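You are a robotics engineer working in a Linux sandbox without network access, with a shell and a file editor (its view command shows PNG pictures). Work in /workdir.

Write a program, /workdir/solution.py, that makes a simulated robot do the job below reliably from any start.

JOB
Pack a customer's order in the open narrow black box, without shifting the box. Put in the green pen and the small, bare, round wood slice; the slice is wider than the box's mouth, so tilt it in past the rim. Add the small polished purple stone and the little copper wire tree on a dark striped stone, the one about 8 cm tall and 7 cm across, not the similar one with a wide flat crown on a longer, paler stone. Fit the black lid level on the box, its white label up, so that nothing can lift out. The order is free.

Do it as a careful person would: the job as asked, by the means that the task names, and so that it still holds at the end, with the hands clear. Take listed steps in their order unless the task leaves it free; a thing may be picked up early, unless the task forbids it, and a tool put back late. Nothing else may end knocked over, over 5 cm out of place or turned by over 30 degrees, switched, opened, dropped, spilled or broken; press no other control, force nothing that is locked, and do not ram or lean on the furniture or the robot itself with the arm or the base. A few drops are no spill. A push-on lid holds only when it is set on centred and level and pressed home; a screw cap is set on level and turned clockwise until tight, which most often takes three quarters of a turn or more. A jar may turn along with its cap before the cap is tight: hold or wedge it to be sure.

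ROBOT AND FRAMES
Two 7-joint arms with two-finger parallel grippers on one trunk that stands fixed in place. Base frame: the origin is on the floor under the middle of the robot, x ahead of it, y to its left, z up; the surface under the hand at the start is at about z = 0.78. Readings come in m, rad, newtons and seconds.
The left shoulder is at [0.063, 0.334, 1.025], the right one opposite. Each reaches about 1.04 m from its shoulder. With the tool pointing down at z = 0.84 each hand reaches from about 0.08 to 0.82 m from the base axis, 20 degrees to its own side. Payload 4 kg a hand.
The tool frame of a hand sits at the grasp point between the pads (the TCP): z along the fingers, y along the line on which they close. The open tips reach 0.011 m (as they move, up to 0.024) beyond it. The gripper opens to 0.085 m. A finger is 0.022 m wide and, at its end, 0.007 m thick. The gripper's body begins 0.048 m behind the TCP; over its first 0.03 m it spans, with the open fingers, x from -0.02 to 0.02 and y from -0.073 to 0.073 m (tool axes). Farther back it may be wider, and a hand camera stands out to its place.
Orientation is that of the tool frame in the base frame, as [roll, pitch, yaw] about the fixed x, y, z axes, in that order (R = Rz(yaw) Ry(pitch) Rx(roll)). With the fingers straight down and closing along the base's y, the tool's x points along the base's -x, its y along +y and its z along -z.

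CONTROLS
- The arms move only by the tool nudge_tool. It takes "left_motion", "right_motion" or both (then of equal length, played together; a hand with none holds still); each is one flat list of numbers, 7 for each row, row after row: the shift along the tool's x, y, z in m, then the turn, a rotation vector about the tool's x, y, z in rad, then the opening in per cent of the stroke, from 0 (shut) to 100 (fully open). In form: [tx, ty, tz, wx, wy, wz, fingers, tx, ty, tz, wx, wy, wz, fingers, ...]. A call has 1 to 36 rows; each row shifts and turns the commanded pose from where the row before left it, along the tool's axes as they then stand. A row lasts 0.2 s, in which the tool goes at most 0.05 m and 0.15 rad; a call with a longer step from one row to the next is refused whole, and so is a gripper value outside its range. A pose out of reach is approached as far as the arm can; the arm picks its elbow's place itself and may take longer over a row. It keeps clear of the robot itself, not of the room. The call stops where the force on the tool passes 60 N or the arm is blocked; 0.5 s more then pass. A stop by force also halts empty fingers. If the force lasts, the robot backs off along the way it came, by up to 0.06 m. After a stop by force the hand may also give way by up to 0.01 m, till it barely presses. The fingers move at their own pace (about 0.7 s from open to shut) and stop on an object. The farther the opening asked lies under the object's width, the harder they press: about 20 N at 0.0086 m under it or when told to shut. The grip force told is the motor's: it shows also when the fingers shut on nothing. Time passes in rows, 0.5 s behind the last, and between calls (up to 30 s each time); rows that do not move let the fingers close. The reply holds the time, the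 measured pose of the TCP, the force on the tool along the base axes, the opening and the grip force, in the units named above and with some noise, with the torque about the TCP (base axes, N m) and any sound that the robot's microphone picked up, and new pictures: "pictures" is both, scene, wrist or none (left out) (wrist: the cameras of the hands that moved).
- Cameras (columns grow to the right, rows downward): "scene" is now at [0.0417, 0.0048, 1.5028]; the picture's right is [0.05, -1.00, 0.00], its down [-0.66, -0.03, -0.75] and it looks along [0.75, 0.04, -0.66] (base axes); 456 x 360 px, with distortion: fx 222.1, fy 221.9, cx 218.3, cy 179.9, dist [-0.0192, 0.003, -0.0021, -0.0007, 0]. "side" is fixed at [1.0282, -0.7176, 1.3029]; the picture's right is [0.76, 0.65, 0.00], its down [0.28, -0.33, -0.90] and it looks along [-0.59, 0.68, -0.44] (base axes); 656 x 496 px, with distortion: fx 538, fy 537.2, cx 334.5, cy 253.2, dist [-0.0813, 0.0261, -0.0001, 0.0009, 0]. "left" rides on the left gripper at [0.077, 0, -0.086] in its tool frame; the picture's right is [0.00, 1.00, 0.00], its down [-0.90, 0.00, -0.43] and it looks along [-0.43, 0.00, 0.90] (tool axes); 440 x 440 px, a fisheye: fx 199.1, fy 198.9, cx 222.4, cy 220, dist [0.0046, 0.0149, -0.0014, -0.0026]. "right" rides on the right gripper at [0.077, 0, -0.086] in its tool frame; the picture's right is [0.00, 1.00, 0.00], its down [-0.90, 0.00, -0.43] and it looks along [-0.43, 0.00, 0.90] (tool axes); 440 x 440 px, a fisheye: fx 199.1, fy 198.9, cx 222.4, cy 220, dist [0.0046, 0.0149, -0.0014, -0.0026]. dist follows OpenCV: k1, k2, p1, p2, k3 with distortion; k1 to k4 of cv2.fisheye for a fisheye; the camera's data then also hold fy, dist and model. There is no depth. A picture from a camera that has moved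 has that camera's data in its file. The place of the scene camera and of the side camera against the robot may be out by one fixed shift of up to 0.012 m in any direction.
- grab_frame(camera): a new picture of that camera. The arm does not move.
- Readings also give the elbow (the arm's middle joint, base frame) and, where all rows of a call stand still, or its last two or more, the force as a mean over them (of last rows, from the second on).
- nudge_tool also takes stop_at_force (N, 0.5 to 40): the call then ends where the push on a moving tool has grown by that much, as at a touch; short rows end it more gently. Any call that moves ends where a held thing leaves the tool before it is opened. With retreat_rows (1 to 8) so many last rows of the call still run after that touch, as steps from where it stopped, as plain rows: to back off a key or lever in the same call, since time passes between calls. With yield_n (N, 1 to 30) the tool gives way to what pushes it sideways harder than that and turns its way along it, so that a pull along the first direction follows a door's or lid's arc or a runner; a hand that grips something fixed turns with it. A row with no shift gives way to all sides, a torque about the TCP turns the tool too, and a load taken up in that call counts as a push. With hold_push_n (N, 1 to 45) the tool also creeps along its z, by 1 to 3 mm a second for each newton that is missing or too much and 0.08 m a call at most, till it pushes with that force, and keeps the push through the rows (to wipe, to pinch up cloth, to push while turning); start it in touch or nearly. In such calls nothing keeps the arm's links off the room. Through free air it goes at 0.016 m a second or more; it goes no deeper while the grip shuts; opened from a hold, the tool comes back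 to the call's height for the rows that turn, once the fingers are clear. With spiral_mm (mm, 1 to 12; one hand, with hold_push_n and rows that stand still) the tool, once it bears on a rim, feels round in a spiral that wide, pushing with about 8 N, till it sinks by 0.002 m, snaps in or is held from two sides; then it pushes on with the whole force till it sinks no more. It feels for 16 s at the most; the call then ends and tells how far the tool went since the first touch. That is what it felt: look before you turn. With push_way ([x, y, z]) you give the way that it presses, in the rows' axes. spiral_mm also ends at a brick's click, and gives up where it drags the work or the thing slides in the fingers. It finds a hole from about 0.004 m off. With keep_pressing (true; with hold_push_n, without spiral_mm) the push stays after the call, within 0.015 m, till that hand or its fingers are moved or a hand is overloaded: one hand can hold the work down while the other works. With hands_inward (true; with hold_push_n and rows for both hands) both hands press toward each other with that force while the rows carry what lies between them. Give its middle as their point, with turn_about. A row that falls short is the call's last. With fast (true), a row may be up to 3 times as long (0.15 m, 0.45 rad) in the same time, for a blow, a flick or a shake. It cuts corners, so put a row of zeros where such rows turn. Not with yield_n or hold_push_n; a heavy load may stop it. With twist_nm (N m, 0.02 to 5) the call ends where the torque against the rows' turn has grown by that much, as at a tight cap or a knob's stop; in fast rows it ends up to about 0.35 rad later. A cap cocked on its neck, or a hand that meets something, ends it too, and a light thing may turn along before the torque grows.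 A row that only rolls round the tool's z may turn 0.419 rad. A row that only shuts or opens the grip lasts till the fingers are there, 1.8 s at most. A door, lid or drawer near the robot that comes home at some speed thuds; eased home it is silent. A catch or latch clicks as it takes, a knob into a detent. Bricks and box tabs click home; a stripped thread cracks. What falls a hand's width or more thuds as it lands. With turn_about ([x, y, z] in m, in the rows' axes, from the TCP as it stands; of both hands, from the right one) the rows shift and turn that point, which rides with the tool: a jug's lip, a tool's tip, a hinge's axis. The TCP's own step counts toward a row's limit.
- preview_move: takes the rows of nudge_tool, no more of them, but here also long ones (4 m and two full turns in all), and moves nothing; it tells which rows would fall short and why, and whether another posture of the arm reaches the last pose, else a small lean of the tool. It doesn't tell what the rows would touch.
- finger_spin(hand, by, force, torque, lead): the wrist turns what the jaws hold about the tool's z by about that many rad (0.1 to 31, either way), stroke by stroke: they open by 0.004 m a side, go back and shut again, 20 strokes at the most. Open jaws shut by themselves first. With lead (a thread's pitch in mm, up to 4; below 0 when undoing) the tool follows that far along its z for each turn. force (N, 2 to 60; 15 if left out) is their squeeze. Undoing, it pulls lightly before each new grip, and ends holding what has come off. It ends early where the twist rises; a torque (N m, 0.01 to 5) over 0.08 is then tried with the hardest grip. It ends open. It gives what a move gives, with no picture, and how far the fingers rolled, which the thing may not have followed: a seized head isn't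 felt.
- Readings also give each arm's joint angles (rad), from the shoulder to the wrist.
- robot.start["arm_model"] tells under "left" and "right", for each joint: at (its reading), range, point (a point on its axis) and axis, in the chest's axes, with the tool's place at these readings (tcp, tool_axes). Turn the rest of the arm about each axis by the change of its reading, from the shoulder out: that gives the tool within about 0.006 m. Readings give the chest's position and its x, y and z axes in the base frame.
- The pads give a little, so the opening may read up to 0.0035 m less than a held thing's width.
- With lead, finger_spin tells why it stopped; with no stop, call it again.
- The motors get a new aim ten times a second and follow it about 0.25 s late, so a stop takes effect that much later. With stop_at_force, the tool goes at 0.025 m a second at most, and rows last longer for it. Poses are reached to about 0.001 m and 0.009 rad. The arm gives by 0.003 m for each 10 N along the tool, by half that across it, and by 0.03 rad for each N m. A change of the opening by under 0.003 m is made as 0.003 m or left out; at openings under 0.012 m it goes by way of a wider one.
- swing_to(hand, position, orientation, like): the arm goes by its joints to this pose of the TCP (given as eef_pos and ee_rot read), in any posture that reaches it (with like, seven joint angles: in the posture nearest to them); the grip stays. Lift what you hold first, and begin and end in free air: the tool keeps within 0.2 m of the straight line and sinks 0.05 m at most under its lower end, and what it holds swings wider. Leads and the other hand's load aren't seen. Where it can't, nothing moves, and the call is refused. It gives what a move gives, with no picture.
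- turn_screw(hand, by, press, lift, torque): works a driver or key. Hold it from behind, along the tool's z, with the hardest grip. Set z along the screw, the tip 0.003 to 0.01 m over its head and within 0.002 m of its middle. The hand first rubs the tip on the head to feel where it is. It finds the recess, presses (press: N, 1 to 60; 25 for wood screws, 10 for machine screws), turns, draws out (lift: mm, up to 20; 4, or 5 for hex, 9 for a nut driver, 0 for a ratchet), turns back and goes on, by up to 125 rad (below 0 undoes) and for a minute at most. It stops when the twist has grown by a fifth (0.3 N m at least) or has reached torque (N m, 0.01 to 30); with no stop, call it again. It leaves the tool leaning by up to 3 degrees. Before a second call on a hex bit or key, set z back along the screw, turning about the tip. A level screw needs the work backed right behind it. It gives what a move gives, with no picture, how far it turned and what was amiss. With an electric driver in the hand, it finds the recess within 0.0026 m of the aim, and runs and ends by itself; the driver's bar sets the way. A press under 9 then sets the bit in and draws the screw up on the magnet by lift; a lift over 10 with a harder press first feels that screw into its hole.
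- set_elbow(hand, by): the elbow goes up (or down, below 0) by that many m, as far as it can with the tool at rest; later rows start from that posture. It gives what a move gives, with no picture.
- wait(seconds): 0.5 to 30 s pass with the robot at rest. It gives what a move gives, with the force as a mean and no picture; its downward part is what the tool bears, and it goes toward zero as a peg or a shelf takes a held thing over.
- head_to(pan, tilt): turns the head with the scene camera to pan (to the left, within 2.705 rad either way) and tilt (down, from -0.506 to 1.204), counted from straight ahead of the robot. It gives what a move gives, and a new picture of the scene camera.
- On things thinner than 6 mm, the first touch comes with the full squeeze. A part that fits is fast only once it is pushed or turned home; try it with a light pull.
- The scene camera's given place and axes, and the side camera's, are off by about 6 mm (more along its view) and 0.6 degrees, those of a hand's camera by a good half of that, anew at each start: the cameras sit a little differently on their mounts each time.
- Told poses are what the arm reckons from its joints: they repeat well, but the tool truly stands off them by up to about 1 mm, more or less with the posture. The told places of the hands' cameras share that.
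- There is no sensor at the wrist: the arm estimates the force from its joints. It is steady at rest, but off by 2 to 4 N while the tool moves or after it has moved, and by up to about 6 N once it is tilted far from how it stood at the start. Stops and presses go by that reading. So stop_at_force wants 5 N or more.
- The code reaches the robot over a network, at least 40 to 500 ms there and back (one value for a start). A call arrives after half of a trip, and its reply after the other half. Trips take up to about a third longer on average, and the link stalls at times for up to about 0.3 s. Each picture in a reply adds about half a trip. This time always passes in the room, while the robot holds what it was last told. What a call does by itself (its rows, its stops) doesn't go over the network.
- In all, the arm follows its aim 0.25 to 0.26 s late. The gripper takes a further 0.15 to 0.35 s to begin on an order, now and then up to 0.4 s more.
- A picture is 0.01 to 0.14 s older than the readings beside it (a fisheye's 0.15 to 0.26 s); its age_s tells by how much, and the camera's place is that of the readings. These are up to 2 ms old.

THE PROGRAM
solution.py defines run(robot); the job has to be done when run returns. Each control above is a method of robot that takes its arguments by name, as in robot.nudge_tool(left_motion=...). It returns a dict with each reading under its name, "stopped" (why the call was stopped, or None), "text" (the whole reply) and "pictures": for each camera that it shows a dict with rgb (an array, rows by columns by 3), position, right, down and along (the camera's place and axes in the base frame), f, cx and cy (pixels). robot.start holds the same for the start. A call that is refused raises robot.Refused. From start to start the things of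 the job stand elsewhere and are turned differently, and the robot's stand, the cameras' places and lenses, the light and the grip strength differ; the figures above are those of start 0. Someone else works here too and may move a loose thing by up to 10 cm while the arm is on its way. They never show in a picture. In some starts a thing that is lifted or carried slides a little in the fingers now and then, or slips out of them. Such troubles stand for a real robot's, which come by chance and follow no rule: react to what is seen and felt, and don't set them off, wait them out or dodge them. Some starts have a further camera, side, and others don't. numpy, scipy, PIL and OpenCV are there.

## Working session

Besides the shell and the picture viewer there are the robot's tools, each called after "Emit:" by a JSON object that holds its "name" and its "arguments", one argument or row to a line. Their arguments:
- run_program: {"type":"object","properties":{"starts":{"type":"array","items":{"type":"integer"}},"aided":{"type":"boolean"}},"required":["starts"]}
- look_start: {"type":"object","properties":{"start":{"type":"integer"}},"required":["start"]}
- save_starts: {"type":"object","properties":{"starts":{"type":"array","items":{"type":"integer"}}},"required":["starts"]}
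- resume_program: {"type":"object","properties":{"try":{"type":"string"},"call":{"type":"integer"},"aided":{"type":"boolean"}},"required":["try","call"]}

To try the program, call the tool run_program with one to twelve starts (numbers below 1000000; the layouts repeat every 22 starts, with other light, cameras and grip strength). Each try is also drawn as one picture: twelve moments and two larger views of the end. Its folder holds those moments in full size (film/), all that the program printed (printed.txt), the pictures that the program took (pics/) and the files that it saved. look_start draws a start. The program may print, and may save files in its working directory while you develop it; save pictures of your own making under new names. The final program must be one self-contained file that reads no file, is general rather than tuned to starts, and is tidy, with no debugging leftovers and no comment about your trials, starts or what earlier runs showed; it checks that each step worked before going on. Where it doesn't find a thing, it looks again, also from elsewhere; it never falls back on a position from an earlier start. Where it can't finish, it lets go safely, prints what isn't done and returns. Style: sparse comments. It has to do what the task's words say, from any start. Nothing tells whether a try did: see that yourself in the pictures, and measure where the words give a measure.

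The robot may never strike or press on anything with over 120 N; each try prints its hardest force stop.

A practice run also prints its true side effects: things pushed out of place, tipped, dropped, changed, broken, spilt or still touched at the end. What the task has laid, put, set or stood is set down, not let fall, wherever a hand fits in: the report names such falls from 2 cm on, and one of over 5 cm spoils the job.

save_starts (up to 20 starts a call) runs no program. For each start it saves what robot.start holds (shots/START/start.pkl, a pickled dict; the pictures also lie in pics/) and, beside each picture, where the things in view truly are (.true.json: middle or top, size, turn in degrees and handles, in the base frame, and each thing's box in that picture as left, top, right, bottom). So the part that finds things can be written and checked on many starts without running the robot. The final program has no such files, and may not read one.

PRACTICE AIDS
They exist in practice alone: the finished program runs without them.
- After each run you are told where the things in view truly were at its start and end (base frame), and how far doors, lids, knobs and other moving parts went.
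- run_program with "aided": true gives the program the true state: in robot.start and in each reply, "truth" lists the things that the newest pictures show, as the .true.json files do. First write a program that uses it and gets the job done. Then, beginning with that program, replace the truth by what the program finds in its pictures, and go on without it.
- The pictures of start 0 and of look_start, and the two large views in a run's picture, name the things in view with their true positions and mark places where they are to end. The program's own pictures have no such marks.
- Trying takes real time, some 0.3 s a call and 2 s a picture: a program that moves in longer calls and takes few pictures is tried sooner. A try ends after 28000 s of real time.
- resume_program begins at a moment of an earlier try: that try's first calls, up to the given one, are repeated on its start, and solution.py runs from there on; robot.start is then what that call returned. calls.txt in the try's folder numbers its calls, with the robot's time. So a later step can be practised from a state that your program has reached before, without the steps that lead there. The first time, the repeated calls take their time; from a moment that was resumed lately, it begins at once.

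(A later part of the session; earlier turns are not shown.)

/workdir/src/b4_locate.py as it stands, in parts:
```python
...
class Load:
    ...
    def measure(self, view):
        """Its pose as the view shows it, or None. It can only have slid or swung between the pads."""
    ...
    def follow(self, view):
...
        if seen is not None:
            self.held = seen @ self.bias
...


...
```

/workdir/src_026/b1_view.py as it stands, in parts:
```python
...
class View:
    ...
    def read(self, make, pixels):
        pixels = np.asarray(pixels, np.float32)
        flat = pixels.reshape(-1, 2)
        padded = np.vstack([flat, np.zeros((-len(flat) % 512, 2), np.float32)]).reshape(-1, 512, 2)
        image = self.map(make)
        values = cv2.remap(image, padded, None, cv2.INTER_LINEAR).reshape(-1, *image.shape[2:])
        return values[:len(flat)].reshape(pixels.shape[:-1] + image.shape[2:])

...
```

```bash
cd /workdir && cat src/b3_tree.py src/b4_locate.py
```

```text
# ---------------------------------------------------------------- finding the tree

# The striped stone, from a point inside it: its radius in mm for every 20 degrees round and 16 degrees up,
# and its shade for every 6 degrees round and, from 48 degrees up, every 4 degrees down.
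BASE_MIDDLE = np.array([-0.004, 0.004, 0.008])
BASE_RADII = """
29 28 30 30 26 24 25 26 27 31 33 31 29 27 27 27 29 32
27 27 28 27 24 23 23 24 25 28 30 29 25 24 26 26 26 27
24 25 26 24 22 21 21 21 23 25 28 27 25 24 26 26 24 24
25 25 24 23 21 20 20 20 22 26 29 31 29 28 29 28 25 24"""
BASE_SHADES = """
899988888998878999999999987789999999898888888888888888888888
889988888888889999999989998878999999998899888888878888888788
788867888878888887777766788887999999999999887888877787888777
667788788789765553223222346887899999999999877887767677777778
778788766677413310011221223477889999999888877787668766776677
453258775233346631111232466435888889988888776687768876543222
211124351256678875211356778764457888888887544566546752222111
312122111477777887644666667777545668877765323665324422555555
222356226666555776556653225777776666555555434666434225778777
110135568633111344234420001346775667765666653344344346566552
321001257400000111000000000013432347742344322333333223122223
542000001111211222100000000111102224321111224544444322344555
641011100122322222211110001111112332222222235654445544566555"""
# The copper crown as balls: x, y, z and radius.
CROWN = np.array([(-16, -2, 59, 13), (-7, -16, 55, 10), (-2, -2, 61, 15), (11, 3, 66, 14), (22, 7, 67, 12)]) / 1000
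# A fallen tree lies about level on any of its sides, its stone toward -x and its crown over the origin.
FALLEN = [shift(-0.062, 0, 0.025) @ turn(y=np.pi / 2) @ turn(z=roll) for roll in np.radians(np.arange(0, 360, 24))]


@lru_cache(maxsize=None)
def base_surface():
    """Points on the tree's stone, with their outward directions and shades."""
    radii = np.array([row.split() for row in BASE_RADII.strip().splitlines()], float) / 1000
    shades = np.array([list(row) for row in BASE_SHADES.split()], float).ravel()
    around, up = (a.ravel() for a in np.meshgrid(np.arange(0.0, 360, 6), np.arange(48.0, -1, -4)))
    radius = map_coordinates(np.column_stack([radii, radii[:, 0]]), [up / 16, around / 20], order=1)
    outward = Rotation.from_euler("yz", np.column_stack([-up, around]), degrees=True).apply([1, 0, 0])
    return BASE_MIDDLE + outward * radius[:, None], outward, shades


def shade(view):
    return np.log(view.rgb[..., 1] + 20)


def grey(view):
    return ramp(ratio(view, 0, 1), 0.32, 0.16)


def copper(view):
    brightness = np.log(view.rgb.sum(2) + 60)
    roughness = blur(np.sqrt(abs(brightness - blur(brightness, 1.5))), 1.3) ** 2
    return ramp(roughness, 0.015, 0.05) * ramp(blur(ratio(view, 0, 1), 1.0), 0.13, 0.26)


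class TreeProbe:
    """The points of the tree that one view shows, for poses near the given one."""

    def __init__(self, view, pose, every=1):
        points, outward, shades = (a[::every] for a in base_surface())
        eye = apply(inverse(pose), view.pose[:3, 3])

        def beside(spots, balls):
            sight, offset = unit(spots - eye)[:, None], balls[:, :3] - spots[:, None]
            return (np.linalg.norm(np.cross(offset, sight), axis=-1) - balls[:, 3]).min(1)

        def shown(spots):
            return view.sample(colour, apply(pose, spots))[1]

        weight = ramp(outward @ unit(eye), 0.1, 0.5) * ramp(beside(points, CROWN), 0, 0.004) * shown(points)
        across = unit(np.cross(eye, [0.01, 0, 1]))
        ring = oval(1, 1, 0, 12)[:, :2] @ [across, np.cross(unit(eye), across)]
        inner, outer = (np.vstack([ball[:3] + ring * (ball[3] + margin) for ball in CROWN]) for margin in (-0.004, 0.005))
        outer = outer[(beside(outer, CROWN) > 0.004) & (beside(outer, np.array([[*BASE_MIDDLE, 0.034]])) > 0)]
        parts = points[weight > 0], inner[shown(inner)], outer[shown(outer)]
        self.view, self.points, self.cuts = view, np.vstack(parts), np.cumsum([len(p) for p in parts[:2]])
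        self.amount = weight.sum() * every
        self.weight = weight[weight > 0] / max(weight.sum(), 1e-6)
        self.shades = shades[weight > 0] - shades[weight > 0] @ self.weight

    def scores(self, poses):
        """How well stripes, grey stone and copper crown fit each pose, from about 0 to 1."""
        points = self.points @ poses[:, :3, :3].transpose(0, 2, 1) + poses[:, None, :3, 3]
        base, inner, outer = np.split(self.view.project(points.astype(np.float32)), self.cuts, axis=1)
        seen = self.view.read(shade, base)
        seen = seen - (seen @ self.weight)[:, None]
        spread = (seen ** 2 @ self.weight + 0.01) * (self.shades ** 2 @ self.weight + 0.5)
        stripes = seen @ (self.shades * self.weight) / np.sqrt(spread)
        crown = sum(share * self.view.read(copper, part).sum(1) / (part.shape[1] + 1)
                    for share, part in ((1.0, inner), (-0.6, outer)) if part.size)
        return 0.6 * stripes + 0.15 * self.view.read(grey, base) @ self.weight + 0.3 * crown


def tree_scores(probes, poses):
    """poses holds a stack of poses for each probe."""
    shares = [min(probe.amount, 150) for probe in probes]
    return sum(s * p.scores(np.array(T)) for s, p, T in zip(shares, probes, poses) if s > 5) / (sum(shares) + 5)


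def fit_tree(views, place, slack):
    """Finds the move for which place(move, view) fits the tree best; also its score."""
    move, score = np.zeros(len(slack)), 0.0
    around = np.array([way for way in product((0, -1, 1), repeat=len(slack)) if np.count_nonzero(way) <= 3])
    for step in (0.003, 0.0015, 0.0007, 0.0003):
        probes = [TreeProbe(view, place(move, view)) for view in views]
        for _ in range(6):
            moves = move + step * around
            scores = tree_scores(probes, [[place(m, view) for m in moves] for view in views])
            scores = scores - 0.001 * ((moves / slack) ** 2).sum(1)
            move, score = moves[scores.argmax()], scores.max()
            if scores.argmax() == 0:
                break
    return move, score


def tree_candidates(views, area, rests, count):
    """The likeliest poses of a tree in one of these rests, among places that show something coppery near something grey."""
    xs, ys = (np.arange(low - 0.02, high + 0.02, 0.004) for low, high in (area[:2], area[2:]))
    crown, base = apply(rests[0], [(0, 0, 0.062), (0, 0, 0.018)])
    crowns, bases = (blur(mosaic(views, tint, xs, ys, TABLE + z)[0], 2.5) for tint, z in ((copper, crown[2]), (grey, base[2])))
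    yaws = np.radians(np.arange(0, 360, 20 if upright(rests[0]) else 12))
    beside = np.array([np.roll(bases, -np.int32((apply(turn(z=yaw), base)[:2] / 0.004).round()), (0, 1)) for yaw in yaws])
    likely = crowns * (beside.max(0) + 0.1) * np.interp(xs[-1] - xs, [0, 0.15], [0.2, 1])[:, None]
    offsets = np.array([shift(x, y) for x, y in product(np.arange(-0.016, 0.017, 0.004), repeat=2)])
    found = []
    for _ in range(count):
        i, j = np.unravel_index(likely.argmax(), likely.shape)
        if likely[i, j] < 0.06:
            break
        likely[max(i - 7, 0):i + 8, max(j - 7, 0):j + 8] = 0
        near = showing(views, np.array([xs[i], ys[j], TABLE + 0.03]), 4)
        for yaw, rest in product(yaws[beside[:, i, j] >= 0.7 * beside[:, i, j].max()], rests):
            poses = offsets @ on_table(xs[i], ys[j], yaw) @ rest
            probes = [TreeProbe(view, poses[len(poses) // 2], every=2) for view in near]
            scores = np.atleast_1d(tree_scores(probes, [poses] * len(near)))
            found.append((scores.max(), poses[scores.argmax()]))
    return [pose for _, pose in sorted(found, key=lambda f: -f[0])[:count]]


# ---------------------------------------------------------------- locating

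ENOUGH = {"box": 0.55, "lid": 0.62, "pen": 0.5, "stone": 0.45, "slice": 0.55, "tree": 0.6, "fallen tree": 0.52}
# Fits count a turn as the shift that it gives at this radius.
LEVER = 0.035


def fit(name, views, place, slack):
    slack = np.array(slack)
    return fit_tree(views, place, slack) if name == "tree" else fit_outline(LOOKS[name], views, place, slack)


def likeness(name, views, pose):
    """Checks beyond the outline, up to 1: the slice is bare, and the pen has its black grip ahead of the green barrel."""
    def share(tint, points):
        values, shown = zip(*(view.sample(tint, apply(pose, points)) for view in views))
        return (np.sum(np.multiply(values, shown)) + 0.1) / (np.sum(shown) + 0.2)

    if name == "slice":
        return share(pale, oval(0.015, 0.015, 0.014, 12))
    if name == "pen":
        grip, beside = (share(black, list(product((0.028, 0.045), ys, [0.006]))) for ys in ([0.001], [-0.013, 0.015]))
        return 0.5 + 0.5 * grip - 0.25 * beside
    return 1.0


def refit(name, views, pose):
    """The pose near the given one that suits the views best, and by how much it passes as that thing."""
    middle = middle_of(name, pose)

    def place(move, view=None):
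        x, y, yaw, z, roll, pitch = np.append(move[:len(slack)], np.zeros(3))[:6]
        return shift(*middle + (x, y, z)) @ turn(roll / LEVER, pitch / LEVER, yaw / LEVER) @ shift(*-middle) @ pose

    slack = (0.01, 0.01, 1e-5 if name == "slice" else 0.01) + (() if upright(pose) else (0.0015, 0.006, 0.006))
    near = showing(views, middle, 6)
    if not near:
        return pose, -1.0
    move, quality = fit(name, near, place, slack)
    return place(move), quality * likeness(name, near, place(move)) - ENOUGH[name if upright(pose) else "fallen tree"]


def locate(name, views, area):
    """Like refit, for the best pose within the area. A tree may also stand behind it, among the stock."""
    def best(guesses):
        return max((refit(name, views, guess) for guess in guesses), key=lambda f: f[1], default=(None, -1.0))

    if name != "tree":
        return best(candidates(name, views, area))
    standing = best(tree_candidates(views, np.add(area, (0, 0.11, 0, 0)), [np.eye(4)], 10))
    # A single view leaves too much freedom to tell a fallen tree.
    if standing[1] > 0.08 or len(views) == 1:
        return standing
    fallen = best(tree_candidates(views, area, FALLEN, 4))
    return fallen if fallen[1] > standing[1] + 0.08 * (standing[1] > 0) else standing


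class Load:
    """A thing in the fingers; held is its pose in the tool frame."""

    def __init__(self, name, held):
        self.name, self.held, self.bias = name, held, np.eye(4)

    def measure(self, view):
        """Its pose as the view shows it, or None. It can only have slid or swung between the pads."""
        pads = shift(z=tip_reach(view.gap) - 0.006)

        def slid(move):
            return pads @ shift(*move[:3]) @ turn(0, move[3] / LEVER, move[4] / LEVER) @ inverse(pads) @ start

        slack, swings = (0.002, 0.0005, 0.001, 0.002, 0.0005), (0, -0.004, 0.004, -0.008, 0.008)
        if self.name == "slice":
            # A disc seen face on tells little of its tilt and distance.
            slack, swings = (0.0003, 0.0005, 0.0005, 1e-5, 1e-5), (0,)
        fits = []
        for z, swing in product((0, 0.005, -0.005), swings):
            start = self.held @ inverse(self.bias)
            start = slid((0, 0, z, swing, 0))
            move, quality = fit(self.name, [view], lambda move, view: view.tool @ slid(move), slack)
            fits.append((quality - 5 * (abs(z) + abs(swing)), slid(move)))
            if quality > ENOUGH[self.name] + 0.15 * (len(swings) > 1):
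                break
        quality, seen = max(fits, key=lambda f: f[0])
        return seen if quality > 0.85 * ENOUGH[self.name] else None

    def learn(self, view):
        """Notes how far off the measurement is while the thing still lies where it was found."""
        seen = self.measure(view)
        if seen is not None:
            self.bias = inverse(seen) @ self.held

    def follow(self, view):
        """Brings held up to date. Returns whether the thing was recognised."""
        seen = self.held if self.name == "stone" else self.measure(view)
        if seen is not None:
            self.held = seen @ self.bias
        return seen is not None


def dim_wood(view):
    return ramp(ratio(view, 1, 2), 0.06, 0.14) * ramp(ratio(view, 0, 1), 0.36, 0.26) * (1 - view.map(green))


def place_in_box(name, view, box):
    """Where along the box the thing shows in a view from over its mouth, or None."""
    tint, height = {"pen": (green, 0.01), "stone": (purple, 0.012), "slice": (dim_wood, 0.038), "tree": (copper, 0.065)}[name]
    xs = np.arange(-INNER[0], INNER[0], 0.001)
    values, shown = view.sample(tint, apply(box, plane(xs, np.arange(-INNER[1], INNER[1], 0.001), height)))
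    amount = cv2.GaussianBlur(values * shown, (0, 0), 200 * SIZE[name][1], borderType=cv2.BORDER_CONSTANT).max(1)
    return xs[amount.argmax()] if amount.max() > 0.5 else None


def labelled(views, lid):
    """Whether the lid shows a bright patch on its top."""
    top = apply(lid, plane(np.arange(-0.078, 0.078, 0.002), np.arange(-0.03, 0.03, 0.002), SIZE["lid"][2]))
    shades = [np.exp(values[shown]) for values, shown in (view.sample(shade, top) for view in views) if shown.sum() > 500]
    return any(np.percentile(values, 98) > 1.6 * np.median(values) for values in shades)


def smooth_table(view):
    brightness = np.log(view.rgb.sum(2) + 60)
    roughness = blur(np.sqrt(abs(brightness - blur(brightness, 1.5))), 1.0) ** 2
    return ramp(roughness, 0.03, 0.018) * blur(view.map(bare_table), 1.0)


def stock_map(views, back, things):
    """Distance to the stock along the back of the bench, below 0 inside it. Free is what bare table shows through."""
    pitch = 0.005
    xs, ys = np.arange(back - 0.025, back + 0.15, pitch), np.arange(-0.7, 0.8, pitch)
    taken = np.zeros((len(xs), len(ys)), bool)
    for z in (0.03, 0.05, 0.07):
        votes = sum(np.multiply(*view.sample(smooth_table, plane(xs, ys, TABLE + z))) for view in views)
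        taken |= blur(np.minimum(votes, 1.5), 0.8) < 0.65
    for name, pose in things.items():
        taken &= distances(name, pose, plane(xs, ys, TABLE + 0.005).reshape(-1, 3)).reshape(taken.shape) > 0.006
    taken[-1] = True
    distance = pitch * (distance_transform_edt(~taken) - distance_transform_edt(taken))

    def lookup(points):
        cells = (points[:, :2] - (xs[0], ys[0])).T / pitch
        return map_coordinates(distance, cells, order=1, mode="nearest") + 3 * np.maximum(xs[0] - points[:, 0], 0)

    return lookup
```

```bash
cd /workdir && cat src/c_plan.py; cat build.sh; cat src/x_dev.py
```

```text
# ---------------------------------------------------------------- planning

# pose: the tool in the thing's frame; opening: the gap on the way in; width: the gap that holds it.
Grip = namedtuple("Grip", "pose opening width cost")
# target: where the thing is to be let go, in the box's frame or (for a stop-over) on the table.
Plan = namedtuple("Plan", "cost hand grip target")
NO_PLAN = Plan(np.inf, None, None, None)

PITCHES = np.radians([0, -15, 15, -30, 30])
PEN_SLOPE = np.radians(26)
TREE_TURN = np.radians(10)
RIGHTING_LEAN = np.radians(55)
TREE_CROWN = np.array([0.003, 0.001, 0.0])


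def grip_at(point, yaw, width, opening, tips, pitch=0.0, roll=0.0, cost=0.0, depth=0.006):
    """Fingers that close along the y of a frame turned by yaw, their lowest corner at height tips.

    They pass over the point that deep behind their ends.
    """
    attitude = turn(z=yaw) @ turn(x=roll) @ turn(y=pitch) @ DOWN
    corners = apply(attitude, [(x, y, depth) for x in (-0.011, 0.011) for y in (-width / 2, width / 2)])
    pose = shift(point[0], point[1], tips - corners[:, 2].min()) @ attitude @ shift(z=depth - tip_reach(width))
    # The camera sees the load only from the upper side of a leaning hand.
    return [Grip(T, opening, width, cost) for T in (pose, pose @ HALF_TURN) if T[2, 0] > -0.3]


def short_of(T, distance):
    """A pose on the way down to a grip; that way lies in the plane of the pads."""
    return shift(*distance * unit((0, 0, 1) - T[2, 1] * T[:3, 1])) @ T


def packing_grips(name):
    grips = []
    if name == "pen":
        for yaw, reach, opening in product((0, np.pi), (0.048, 0.035), (0.035, 0.024)):
            cost = (0.048 - reach) * 60 + (0.035 - opening) * 40
            grips += grip_at((reach * np.cos(yaw), 0), yaw, 0.010, opening, 0.0005, PEN_SLOPE, cost=cost)
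    elif name == "stone":
        for yaw, aside, pitch in product(np.radians(np.arange(-67.5, 91, 22.5)), (0, -0.005, 0.005), PITCHES):
            cost = abs(pitch) + 0.6 * abs(yaw) + np.sin(2 * yaw) ** 4 + 250 * abs(aside)
            point = aside * np.cos(yaw), aside * np.sin(yaw)
            grips += grip_at(point, yaw, 0.022 + 0.006 * np.sin(yaw) ** 2, 0.045, 0.001, pitch, cost=cost)
    elif name == "slice":
        for yaw, slope in product(np.radians(np.arange(0, 360, 15)), (55, 50, 45)):
            grips += grip_at((0, 0), yaw, 0.068, STROKE, 0.002, np.radians(slope), cost=0.1 * (55 - slope))
    elif name == "tree":
        for pitch in np.radians([0, -8, 8]):
            grips += grip_at(TREE_CROWN, TREE_TURN - np.pi / 2, 0.065, STROKE, 0.046, pitch, cost=5 * abs(pitch))
    else:
        for reach, pitch in product((0, -0.02, 0.02), np.radians([0, -12, 12, -24, 24])):
            grips += grip_at((reach, 0), 0, 0.075, STROKE, 0.008, pitch, cost=3 * abs(pitch) + 40 * abs(reach))
    return grips


def shifting_grips(name):
    grips = []
    if name == "pen":
        for reach, pitch, roll in product((0, -0.025, 0.025), PITCHES, np.radians([0, -12, 12])):
            grips += grip_at((reach, 0), 0, 0.010, 0.03, 0.0005, pitch, roll, abs(pitch) + 3 * abs(roll) + 20 * abs(reach))
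    elif name == "slice":
        for yaw, pitch in product(np.radians(np.arange(0, 180, 15)), PITCHES):
            grips += grip_at((0, 0), yaw, 0.068, STROKE, 0.002, pitch, cost=abs(pitch))
    elif name == "tree":
        for pitch, roll, opening in product(PITCHES, np.radians([0, 7, 14, 21]), (0.068, 0.058)):
            cost = abs(pitch) + abs(roll) + 0.3 + 100 * (0.068 - opening)
            grips += grip_at((-0.007, -0.006), TREE_TURN, 0.045, opening, 0.038, pitch, roll, cost, depth=0.016)
        for pitch in PITCHES[:3]:
            grips += grip_at(TREE_CROWN, TREE_TURN - np.pi / 2, 0.065, STROKE, 0.046, pitch, cost=abs(pitch))
    else:
        grips = packing_grips(name)
    return grips


def righting_grip(pose, slant):
    """A grip from above on the stone of a fallen tree, at that angle to the trunk, and how the tree is then set down."""
    yaw = np.arctan2(pose[2, 1], pose[2, 0]) + np.pi
    stone = apply(turn(z=-yaw), base_surface()[0])
    low, high = stone.min(0), stone.max(0)
    middle = apply(turn(z=yaw), (low + high) / 2)
    grip = grip_at(middle, yaw, high[1] - low[1], STROKE, 0.0, -slant)[0]
    tilt = turn(z=yaw) @ turn(y=slant - RIGHTING_LEAN) @ turn(z=-yaw)
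    lowest = min(apply(tilt, base_surface()[0] - (0, 0, 0.006))[:, 2].min(),
                 apply(tilt @ grip.pose, hand_points(round(grip.width, 3)))[:, 2].min())
    return grip._replace(cost=4 * abs(slant - 1.2)), shift(z=-lowest) @ tilt


def packing_attitudes(name, grip, end):
    """Ways to hold the tool over the box, in its frame, each with a cost. The slice goes to the given end."""
    along = [turn(z=yaw) @ DOWN for yaw in (np.pi / 2, -np.pi / 2)]
    if name == "pen":
        ways = [turn(z=yaw + skew) @ DOWN for yaw in (0, np.pi) for skew in (-0.15, 0.15)]
        return [(T, 0.0 if (T @ inverse(grip.pose))[0, 3] * end < 0 else 0.5) for T in ways]
    if name == "stone":
        return [(turn(y=-end * lean) @ T, 2 * (0.35 - lean)) for T in along for lean in (0.35, 0.2, 0.0)]
    if name == "slice":
        return [(turn(y=-end * lean) @ T @ turn(y=-0.08), 5 * (0.35 - lean)) for T in along for lean in (0.35, 0.2, 0.0)]
    if name == "tree":
        level = turn(z=np.pi * (end < 0) - TREE_TURN) @ attitude_of(grip.pose)
        return [(turn(y=end * lean) @ level, 10 * (0.16 - lean)) for lean in (0.16, 0.08)]
    return [(T @ attitude_of(grip.pose), 0.0) for T in (np.eye(4), HALF_TURN)]


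def way_in(name, held, width, attitude, end):
    """Tool poses in the box's frame, from above the rim down to where the thing meets the floor."""
    load = apply(attitude @ held, thing_points(name))
    body = apply(attitude, hand_points(round(width + 0.005, 3)))
    middle = (load.min(0) + load.max(0)) / 2
    top = max(RIM + 0.012 - load[:, 2].min(), RIM + 0.012 - body[:, 2].min())
    if name == "lid":
        return [shift(-middle[0], -middle[1], z) @ attitude for z in (top, top - 0.037)]
    if name == "pen":
        low_end = load[load[:, 2].argmin(), 0]
        x = np.sign(low_end) * (INNER[0] - 0.009) - low_end
        return [shift(x, 0, z) @ attitude for z in (top, RIM - 0.017)]
    bottom = FLOOR - min(load[:, 2].min(), body[:, 2].min())
    wanted = (-end if name == "tree" else end) * 0.05 - middle[0]
    points = np.vstack([load, body])
    poses = []
    for z in np.linspace(top, bottom, 9):
        inside = points[points[:, 2] + min(z, top - 0.03) < RIM + 0.001, 0]
        low, high = -INNER[0] + 0.004 - inside.min(), INNER[0] - 0.004 - inside.max()
        x = np.clip(wanted, low, high) if low < high else (low + high) / 2
        poses.append(shift(x, -middle[1], z) @ attitude)
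    return poses


def rolling_way(place, end, yaw):
    """Tool poses in the box's frame: the shut fingers go in behind the slice and roll it toward its end."""
    def fingers(x, z, lean):
        return shift(end * x, 0, z) @ turn(y=end * lean) @ turn(z=yaw) @ DOWN @ shift(z=-tip_reach(0.0))

    behind = max(end * place - 0.054, -0.064)
    lean = np.interp(behind, (-0.064, -0.02), (0.44, 0.03))
    return [fingers(behind, RIM + 0.012, lean), fingers(behind, 0.022, lean), fingers(-0.016, 0.03, 0.0),
            fingers(-0.024, 0.032, 0.0), fingers(-0.024, RIM + 0.012, 0.0)]


def lid_way(corner, push):
    """Lid poses in the box's frame: one corner dips past the rim, and the lid is drawn in and levelled from there."""
    pivot = np.array([*corner, 0]) * (0.082, 0.0345, 0)
    seat = LID_TOP - SIZE["lid"][2]
    steps = [(0.004, 0.004, 0.012, 1, 1), (0.004, 0.004, -0.005, 1, 1), (-push, 0.004, -0.005, 1, 1),
             (-push, 0.004, -0.005, 0, 1), (-push / 2, -push, -0.005, 0, 1), (-push / 2, -push, -0.005, 0, 0),
             (0, 0, -0.010, 0, 0), (0, 0, seat - 0.006, 0, 0)]
    return [shift(*pivot + (corner[0] * x, corner[1] * y, RIM + z)) @ turn(x=-0.145 * corner[1] * roll)
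            @ turn(y=0.06 * corner[0] * pitch) @ shift(*-pivot) for x, y, z, pitch, roll in steps]


def bulk(name=None, held=None):
    """Points on the hand, open or shut, and on its load."""
    load = [apply(held, thing_points(name))] if name else []
    return np.vstack([hand_points(STROKE), hand_points(0.0)] + load)


class Bench:
    """What is known of the things on the bench, and the moves that it allows."""

    def __init__(self, front, back, right):
        self.front, self.back, self.right = front, back, right
        self.things = {}
        self.stock = None
        self.tries = Counter()

    def area(self, x=0.0, y=0.0, reach=np.inf):
        """The part of the open bench within reach of a place."""
        return (max(self.front - 0.01, x - reach), min(self.back + 0.03, x + reach),
                max(self.right - 0.01, y - reach), min(0.62, y + reach))

    def over_box(self, point):
        return "box" in self.things and (abs(apply(inverse(self.things["box"]), point)[:2]) < INNER).all()

    def stock_top(self, points):
        return TABLE + np.clip(0.115 + 1.2 * (points[:, 0] - self.back - 0.015), 0.115, 0.26)

    def raised(self, T, name=None, held=None, over_stock=True):
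        """The same pose, lifted clear: an empty hand over everything, a load just over what is near it."""
        points = apply(T, bulk(name, held))
        heights = (self.stock_top(points) + 0.01) * over_stock
        if name:
            heights -= 2 * np.maximum(self.back - 0.04 - points[:, 0], 0)
            for other, pose in self.things.items():
                if other != name:
                    footprint = apply(pose, thing_points(other))
                    apart = cKDTree(footprint[:, :2]).query(points[:, :2])[0]
                    heights = np.maximum(heights, footprint[:, 2].max() + 0.012 - 2 * np.maximum(apart - 0.03, 0))
        return shift(z=max((np.maximum(heights, TABLE + 0.018) - points[:, 2]).max(), 0)) @ T

    def carrying_cost(self, hand, poses, name, held):
        """Rates a way by the harm that a slip would do on it: it should be short, low and far from the table's edges."""
        cost = 0.0
        for before, T in zip(poses, poses[1:]):
            points = apply(T @ held, thing_points(name))
            (x, y, _), fall = points.mean(0), points[:, 2].min() - TABLE
            edge = min(x - self.front, y - self.right, self.back - x)
            risk = 0.05 + 2 * fall + np.exp(-max(edge, 0) / (0.03 + 0.5 * fall)) + 0.2 * min(strain(hand, T), 8)
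            cost += risk * np.linalg.norm((T - before)[:3, 3])
        return cost

    def way_out(self, T, name, held):
        """Tool poses that draw a thing forward out of the front row of the stock."""
        def clearance(way):
            return sum(min(self.stock(apply(P @ held, thing_points(name))).min(), 0.02) for P in way)

        depth = (T @ held)[0, 3] - self.back + 0.12
        ways = [[shift(-d, slant * d) @ T for d in np.arange(0, depth, 0.02)] for slant in (0.0, -0.3, 0.3)]
        return [self.raised(P, name, held, over_stock=False) for P in max(ways, key=clearance)]

    def room(self, points, ignore):
        return min((distances(name, pose, points).min() for name, pose in self.things.items() if name != ignore), default=1.0)

    def margins(self, points, ignore):
        """How far the points keep from other things and the stock, and from the table's edges."""
        return min(self.room(points, ignore), self.back - points[:, 0].max()), (points[:, :2] - (self.front, self.right)).min()

    def crowding(self, points, ignore):
        """The cost of coming close to other things. The stock is only roughly known, so it is no hard limit."""
        room = self.room(points, ignore)
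        if room < -0.004 or points[:, 2].min() < TABLE - 0.0005:
            return np.inf
        beside = self.stock(points)
        maybe, surely = (np.maximum(beside, points[:, 2] - top).min() for top in (self.stock_top(points), TABLE + 0.08))
        return (3 * max(1 - room / 0.018, 0) ** 2 + 1500 * max(0.003 - room, 0)
                + 2 * max(1 - maybe / 0.015, 0) ** 2 + 2 * min(surely / 0.008, 0) ** 2)

    def grip_cost(self, hand, name, pose, grip):
        T = pose @ grip.pose
        cost = grip.cost + strain(hand, T) + 0.3 * self.tries[hand, grip.pose.tobytes()]
        if cost < np.inf:
            cost += strain(hand, self.raised(T))
        if cost < np.inf:
            sweep = (short_of(T, 0.015), grip.opening), (T, grip.opening), (T, round(grip.width, 3))
            cost += self.crowding(np.vstack([apply(P, hand_points(gap)) for P, gap in sweep]), name)
        return cost

    def packing_cost(self, hand, name, grip, attitude, end):
        box = self.things["box"]
        way = way_in(name, inverse(grip.pose), grip.width, attitude, end)
        cost = strain(hand, box @ way[0]) + strain(hand, box @ way[-1])
        if cost < np.inf:
            cost += self.crowding(apply(box @ way[-1], hand_points(round(grip.width, 3))), "box")
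        return cost

    def packing_plan(self, name, end, pose=None):
        pose = self.things[name] if pose is None else pose
        best = NO_PLAN
        for hand in SHOULDER if upright(pose) else ():
            picks = [(self.grip_cost(hand, name, pose, grip), grip) for grip in packing_grips(name)]
            for pick, grip in sorted(picks, key=lambda p: p[0]):
                if pick >= best.cost:
                    break
                for attitude, extra in packing_attitudes(name, grip, end):
                    cost = pick + extra + self.packing_cost(hand, name, grip, attitude, end)
                    if cost < best.cost:
                        best = Plan(cost, hand, grip, attitude)
        return best

    def better_end(self):
        """The end of the box for stone and slice that suits the arms best; the tree takes the other."""
        def cost(end):
            return sum(min(self.packing_plan(name, end).cost, 7) for name in ("slice", "tree") if name in self.things)

        return min((1, -1), key=cost)

    def free_spots(self, name):
        """Poses on the open bench for a stop-over; first those that are roomy, near, and far from the table's edges."""
        spots = []
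        yaws = (0.0,) if name == "slice" else np.radians(np.arange(0, 360 if name == "tree" else 180, 45))
        for x, y, yaw in product(np.arange(self.front + 0.06, self.back - 0.06, 0.03), np.arange(-0.32, 0.5, 0.04), yaws):
            pose = on_table(x, y, yaw)
            room, edge = self.margins(apply(pose, thing_points(name)), name)
            if min(room, edge) > 0.025:
                way = np.linalg.norm((pose - self.things[name])[:2, 3])
                spots.append((0.5 * way + 0.5 * abs(y - 0.05) - 6 * min(room, 0.06) - 3 * min(edge, 0.11), pose))
        return [pose for _, pose in sorted(spots, key=lambda s: s[0])]

    def stop_over(self, name, end, grips, rest):
        """The best move to a free spot, counting the cost of packing the thing from there."""
        picks = [(self.grip_cost(hand, name, self.things[name], grip), hand, grip) for hand in SHOULDER for grip in grips]
        picks = sorted((p for p in picks if p[0] < np.inf), key=lambda p: p[0])[:8]
        best, tried = NO_PLAN, 0
        for spot in self.free_spots(name)[:400] if picks else ():
            cost, hand, grip = min(((c + self.grip_cost(h, name, spot @ rest, g) - g.cost, h, g) for c, h, g in picks),
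                                   key=lambda p: p[0])
            tried += cost < np.inf
            if cost < best.cost:
                cost += self.packing_plan(name, end, spot).cost + 0.01 * tried
                best = min(best, Plan(cost, hand, grip, spot @ rest), key=lambda plan: plan.cost)
            if tried >= 40:
                break
        return best

    def shifting_plan(self, name, end):
        """A move that makes the thing easier to pack: to another spot and, for a fallen tree, onto its foot."""
        if upright(self.things[name]):
            return self.stop_over(name, end, shifting_grips(name), np.eye(4))
        ways = [righting_grip(self.things[name], slant) for slant in np.radians([70, 80, 90])]
        return min((self.stop_over(name, end, [grip], rest) for grip, rest in ways), key=lambda plan: plan.cost)

    def free_lanes(self, name):
        """Directions and lengths by which the thing could slide without meeting anything, each with a cost; the best first."""
        points, lanes = apply(self.things[name], thing_points(name)), []
        if upright(self.things[name]) and points[:, 0].mean() > self.back:
            return []
        for angle, length in product(np.radians(np.arange(0, 360, 10)), (0.04, 0.07, 0.1, 0.14)):
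            way = apply(turn(z=angle), (length, 0, 0))
            rooms, edges = np.transpose([self.margins(points + t * way, name) for t in np.linspace(0, 1, 8)])
            if rooms.min() > min(rooms[0], 0.01) - 0.001 and edges.min() > min(edges[0], 0.04) - 0.001:
                gain = 60 * min(rooms[-1], 0.05) + 100 * min(rooms[2] - rooms[0], 0.01) + 15 * min(edges[-1], 0.08)
                lanes.append((8 * length - gain, angle, length))
        return sorted(lanes)

    def shoving_plan(self, name):
        """A stroke of the shut fingers that pushes the thing out of a tight spot. Its target is the stroke's two ends."""
        pose, body = self.things[name], hand_points(0.0)
        aim = apply(pose, BASE_MIDDLE) if name == "tree" else middle_of(name, pose)
        leans = [np.zeros(3), *oval(0.25, 0.25, 0, 8), *oval(0.5, 0.5, 0, 8)]
        best = NO_PLAN
        for (cost, angle, length), lean, yaw, aside in product(self.free_lanes(name), leans, range(4), (0, -0.008, 0.008)):
            cost += 2 * np.linalg.norm(lean) + 100 * abs(aside)
            if cost >= best.cost:
                continue
            attitude = tool_pose(np.zeros(3), lean, yaw * np.pi / 2)
            lane = on_table(*aim[:2], angle) @ shift(0, aside, 0.003 - apply(attitude, body)[:, 2].min())
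            starts = (x for x in np.arange(-0.02, -0.2, -0.006)
                      if distances(name, pose, apply(lane @ shift(x) @ attitude, body)).min() > 0.004)
            stroke = [lane @ shift(x) @ attitude for x in next(starts, -0.2) + np.linspace(0, length + 0.012, 4)]
            cost += self.crowding(np.vstack([apply(T, body) for T in stroke]), name)
            for hand in SHOULDER if cost < best.cost else ():
                total = cost + sum(strain(hand, T) for T in (self.raised(stroke[0]), stroke[0], stroke[-1]))
                best = min(best, Plan(total, hand, None, stroke[::3]), key=lambda plan: plan.cost)
        return best
#!/bin/bash
cd /workdir/src
P="a_geom.py b1_view.py b2_find.py b3_tree.py b4_locate.py c_plan.py d_move.py e_job.py"
if [ "$1" = final ]; then cat $P > ../solution.py; else cat $P x_dev.py $1 > ../solution.py; fi
python3 -m py_compile ../solution.py


import pickle, traceback, time
NAMES={'black packing box':'box','black packing box lid':'lid','pen':'pen','tumbled amethyst':'stone','small wood slice':'slice','little copper tree':'tree'}
LOG=open('log.txt','w'); SHOTS=[]; TRUTH={}; CALLS=[0]; JOB=[None]
def log(*a): print('%3d'%CALLS[0],*a,file=LOG,flush=True)
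print_=print
def print(*a,**k):
    if k: return print_(*a,**k)
    log('!!',*a)
def true_pose(n):
    t=TRUTH[n]; return t
def r1(v): return np.round(np.array(v)*1000,1).tolist()
TR=open('trace.txt','w')
def trace(n,k,x):
    o=['%3d %s t%.1f'%(CALLS[0],n[:5],x.get('time',0) or 0)]
    if n in('set_elbow','swing_to'): h=k['hand']; o.append('%s pos %s q %s'%(h,x[h+'_eef_pos'],x[h+'_joint angles']))
    if n=='swing_to': log('  SWING',h)
    for h in SHOULDER:
        m=k.get(h+'_motion')
        if m: o.append('%s rows %d f%.1f pos %s gap %.4f grip %.1f F %s q %s'%(h[0],len(m)//7,m[-1]*0.852,x[h+'_eef_pos'],x[h+'_finger_gap'],x[h+'_gripper_force'],x[h+'_wrist_force'],np.round(x[h+'_joint angles'],2).tolist()))
    o+=[l for l in x['text'].splitlines() if l.strip() and not any(l.startswith(w) for w in ('left joints','right joints','left_','right_','time','chest','head','truth'))and n!='grab_frame']
    print_(' '.join(o)[:700],file=TR,flush=True)
class Spy:
    def __init__(s,r): s.r=r; s.start=r.start; s.Refused=r.Refused; s.take(r.start)
    def take(s,x):
        for t in x.get('truth') or []:
            if t['name'] in NAMES: TRUTH[NAMES[t['name']]]=dict(t,call=CALLS[0])
    def __getattr__(s,n):
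        def f(**k):
            x=getattr(s.r,n)(**k); CALLS[0]+=1; s.take(x)
            trace(n,k,x)
            if x.get('stopped'): 'as much as was asked' in x['stopped'] or log('   stop:',x['stopped'][:110])
            if x.get('sound'): log('   sound:',x['sound'])
            return x
        return f
def terr(n,T):
    t=TRUTH.get(n)
    if not t or t['call']<CALLS[0]-1: return ''
    c=apply(inverse(T),t['centre'])-(0,0,SIZE[n][2]/2); per=360 if n in('pen','tree') else 180
    a=(t['yaw']+(90 if n in('box','lid') else 0)-np.degrees(heading(T))+per/2)%per-per/2
    return 'true off %s %.1f° tilt %s/%.0f'%(r1(c),a,t['tilt'],np.degrees(np.arccos(np.clip(T[2,2],-1,1))))
def wrapm(cls,name,after=None,before=None):
    old=getattr(cls,name)
    def new(self,*a,**k):
        if before: before(self,*a,**k)
        x=old(self,*a,**k)
        if after: after(self,x,*a,**k)
        return x
    setattr(cls,name,new)
def a_look(j,v,*a):
    SHOTS.append(dict(v.picture,cam=(a[0] if a and a[0] else j.hand),tool=v.tool,gap=v.gap,call=CALLS[0],by=traceback.extract_stack()[-3].name,load=j.load and j.load.name,held=j.load and j.load.held,things=dict(j.bench.things) if j.bench else {},truth={k:t for k,t in TRUTH.items() if t['call']==CALLS[0]},mount=v.mount))
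wrapm(Job,'look',a_look)
def a_survey(j,x,*a):
    log('survey',np.round([j.bench.front,j.bench.back,j.bench.right],3),{n:np.round(T[:2,3],3).tolist() for n,T in j.bench.things.items()})
wrapm(Job,'survey',a_survey)
wrapm(Job,'relocate',lambda j,x,n,v:log('  see',n,x,terr(n,j.bench.things[n])))
wrapm(Job,'pick',before=lambda j,n,p:log('PICK',n,p.hand,'cost %.1f'%p.cost,'via' if p.target[2,3]>0.5 else 'direct','end',j.end,np.round(j.bench.things[n][:2,3],3),'lean %.0f'%np.degrees(np.arccos(-p.grip.pose[2,2])),'w %.0f'%(p.grip.width*1000)))
wrapm(Arms,'grasp',lambda a,x,h,w,s,f:log('  grasp',x,a.gap(h),a.state[h+'_gripper_force']))
wrapm(Job,'feel_table',lambda j,x,g,gr:log('  table',r1(x[2,3]-g[2,3])))
_fit=fit; LASTQ=[0]
def fit(*a):
    m,q=_fit(*a); LASTQ[0]=q; return m,q
wrapm(Load,'__init__',lambda l,x,n,h:setattr(l,'gripped',h))
def tslide(l,v):
    t=TRUTH.get(l.name)
    if not t or t['call']<CALLS[0]: return ''
    return 'TRUE slide %s tilt %s/%.0f'%(np.round((apply(inverse(v.tool),t['centre'])-middle_of(l.name,l.gripped))*1000).astype(int).tolist(),t['tilt'],np.degrees(np.arccos(np.clip((v.tool@l.gripped)[2,2],-1,1))))
def a_follow(l,x,v):
    log('  inhand',l.name,x,'q %.2f gap %.4f slid'%(LASTQ[0],v.gap),np.round((middle_of(l.name,l.held)-middle_of(l.name,l.gripped))*1000).astype(int).tolist(),'%.0f°'%np.degrees(angle_of(inverse(l.held)@l.gripped)),tslide(l,v))
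wrapm(Load,'follow',a_follow)
_ib=place_in_box
def place_in_box(n,v,b):
    x=_ib(n,v,b); t=TRUTH.get(n); log('  in_box',n,'True' if x is not None else 'NOT SEEN',x is not None and round(x*1000),t and r1(apply(inverse(b),t['centre']))); return x
_rw=rolling_way
def rolling_way(p,e,y):
    if y>0: log('  ROLL',round(p*1000),e)
    return _rw(p,e,y)
def content(j):
    B=j.bench.things.get('box')
    if B is None: return ''
    return ' | '.join('%s %s t%s z%s'%(n,np.round(apply(inverse(B),t['centre'])[:2]*1000).astype(int).tolist(),t['tilt'],t['foot_top_z']) for n,t in TRUTH.items() if t['call']==CALLS[0] and np.linalg.norm(apply(inverse(B),t['centre'])[:2])<0.08)
def b_let(j,o):
    if j.load: log('  release',j.load.name,'bottom',r1(apply(j.arms.pose(j.hand)@j.load.held,thing_points(j.load.name))[:,2].min()-TABLE),'gap',j.arms.gap(j.hand))
wrapm(Job,'let_go',before=b_let)
wrapm(Job,'put_in',lambda j,x,p:log('  in',sorted(j.done),content(j)))
wrapm(Job,'put_on',lambda j,x,p:log('  on q %.2f'%LASTQ[0],sorted(j.done),content(j)))
_run=run
def run(robot):
    try: _run(Spy(robot))
    except Exception: log(traceback.format_exc()); print_('CRASH')
    finally: pickle.dump(SHOTS,open('log.pkl','wb'))

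_go=Arms.go
def go(a,goals,**k):
    try: _go(a,goals,**k)
    except Trouble as t:
        if 'reach' in str(t):
            for h,g in goals.items(): log('   REACH',h,'goal',np.round(g[-1][:3,3],3),'z',np.round(g[-1][:3,2],2),'x',np.round(g[-1][:3,0],2),'posture',np.round(posture(h,g[-1]),2),'miss %.3f'%a.miss(h,g[-1]),np.round(a.state[h+'_joint angles'],2))
        raise
Arms.go=go

wrapm(Job,'press_lid',lambda j,x:log('  pressed'))

wrapm(Bench,'shoving_plan',lambda b,p,n:log('SHOVE',n,p.hand,'%.1f'%p.cost,p.target and [np.round(T[:3,3],3).tolist() for T in p.target]))
```

```bash
cd /workdir && cp -r src src_026 && python3 - <<'E'
import re
p='src/b4_locate.py'; s=open(p).read()
old=s[s.index('    def follow(self, view):'):s.index('def dim_wood')]
new='''    def follow(self, view):
        """Brings held up to date. Returns whether it is known; the stone and a slice in shadow go by the grip alone."""
        seen = None if self.name == "stone" else self.measure(view)
        if seen is not None:
            self.held = seen @ self.bias
        return seen is not None or self.name in ("stone", "slice")


'''
s=s.replace(old,new); open(p,'w').write(s)
E
./build.sh && cat ev.py
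```

```text
import sys,glob,re
for d in sorted(glob.glob(f'runs/{sys.argv[1]}_start*'),key=lambda p:int(p.split('start')[1])):
    L=open(d+'/log.txt').read().splitlines(); print('==',d)
    for l in L:
        if re.search(r'!!|ROLL|SHOVE|SWING|REACH|Error|NOT SEEN|sound|False',l): print('  ',l[:150])
    print('   picks',' '.join(re.sub(r'.*PICK (\w+) (\w)\w+ cost (\S+) (\w).*',r'\1:\2\3\4',l) for l in L if 'PICK' in l))
    print('   rel',' '.join(re.sub(r'.*release (\w+) bottom (\S+).*',r'\1:\2',l) for l in L if 'release' in l))
    c=[l for l in L if '  in [' in l]
    if c: print('  ',re.sub(r'.*?\] ','',c[-1],count=1)[:230])
```

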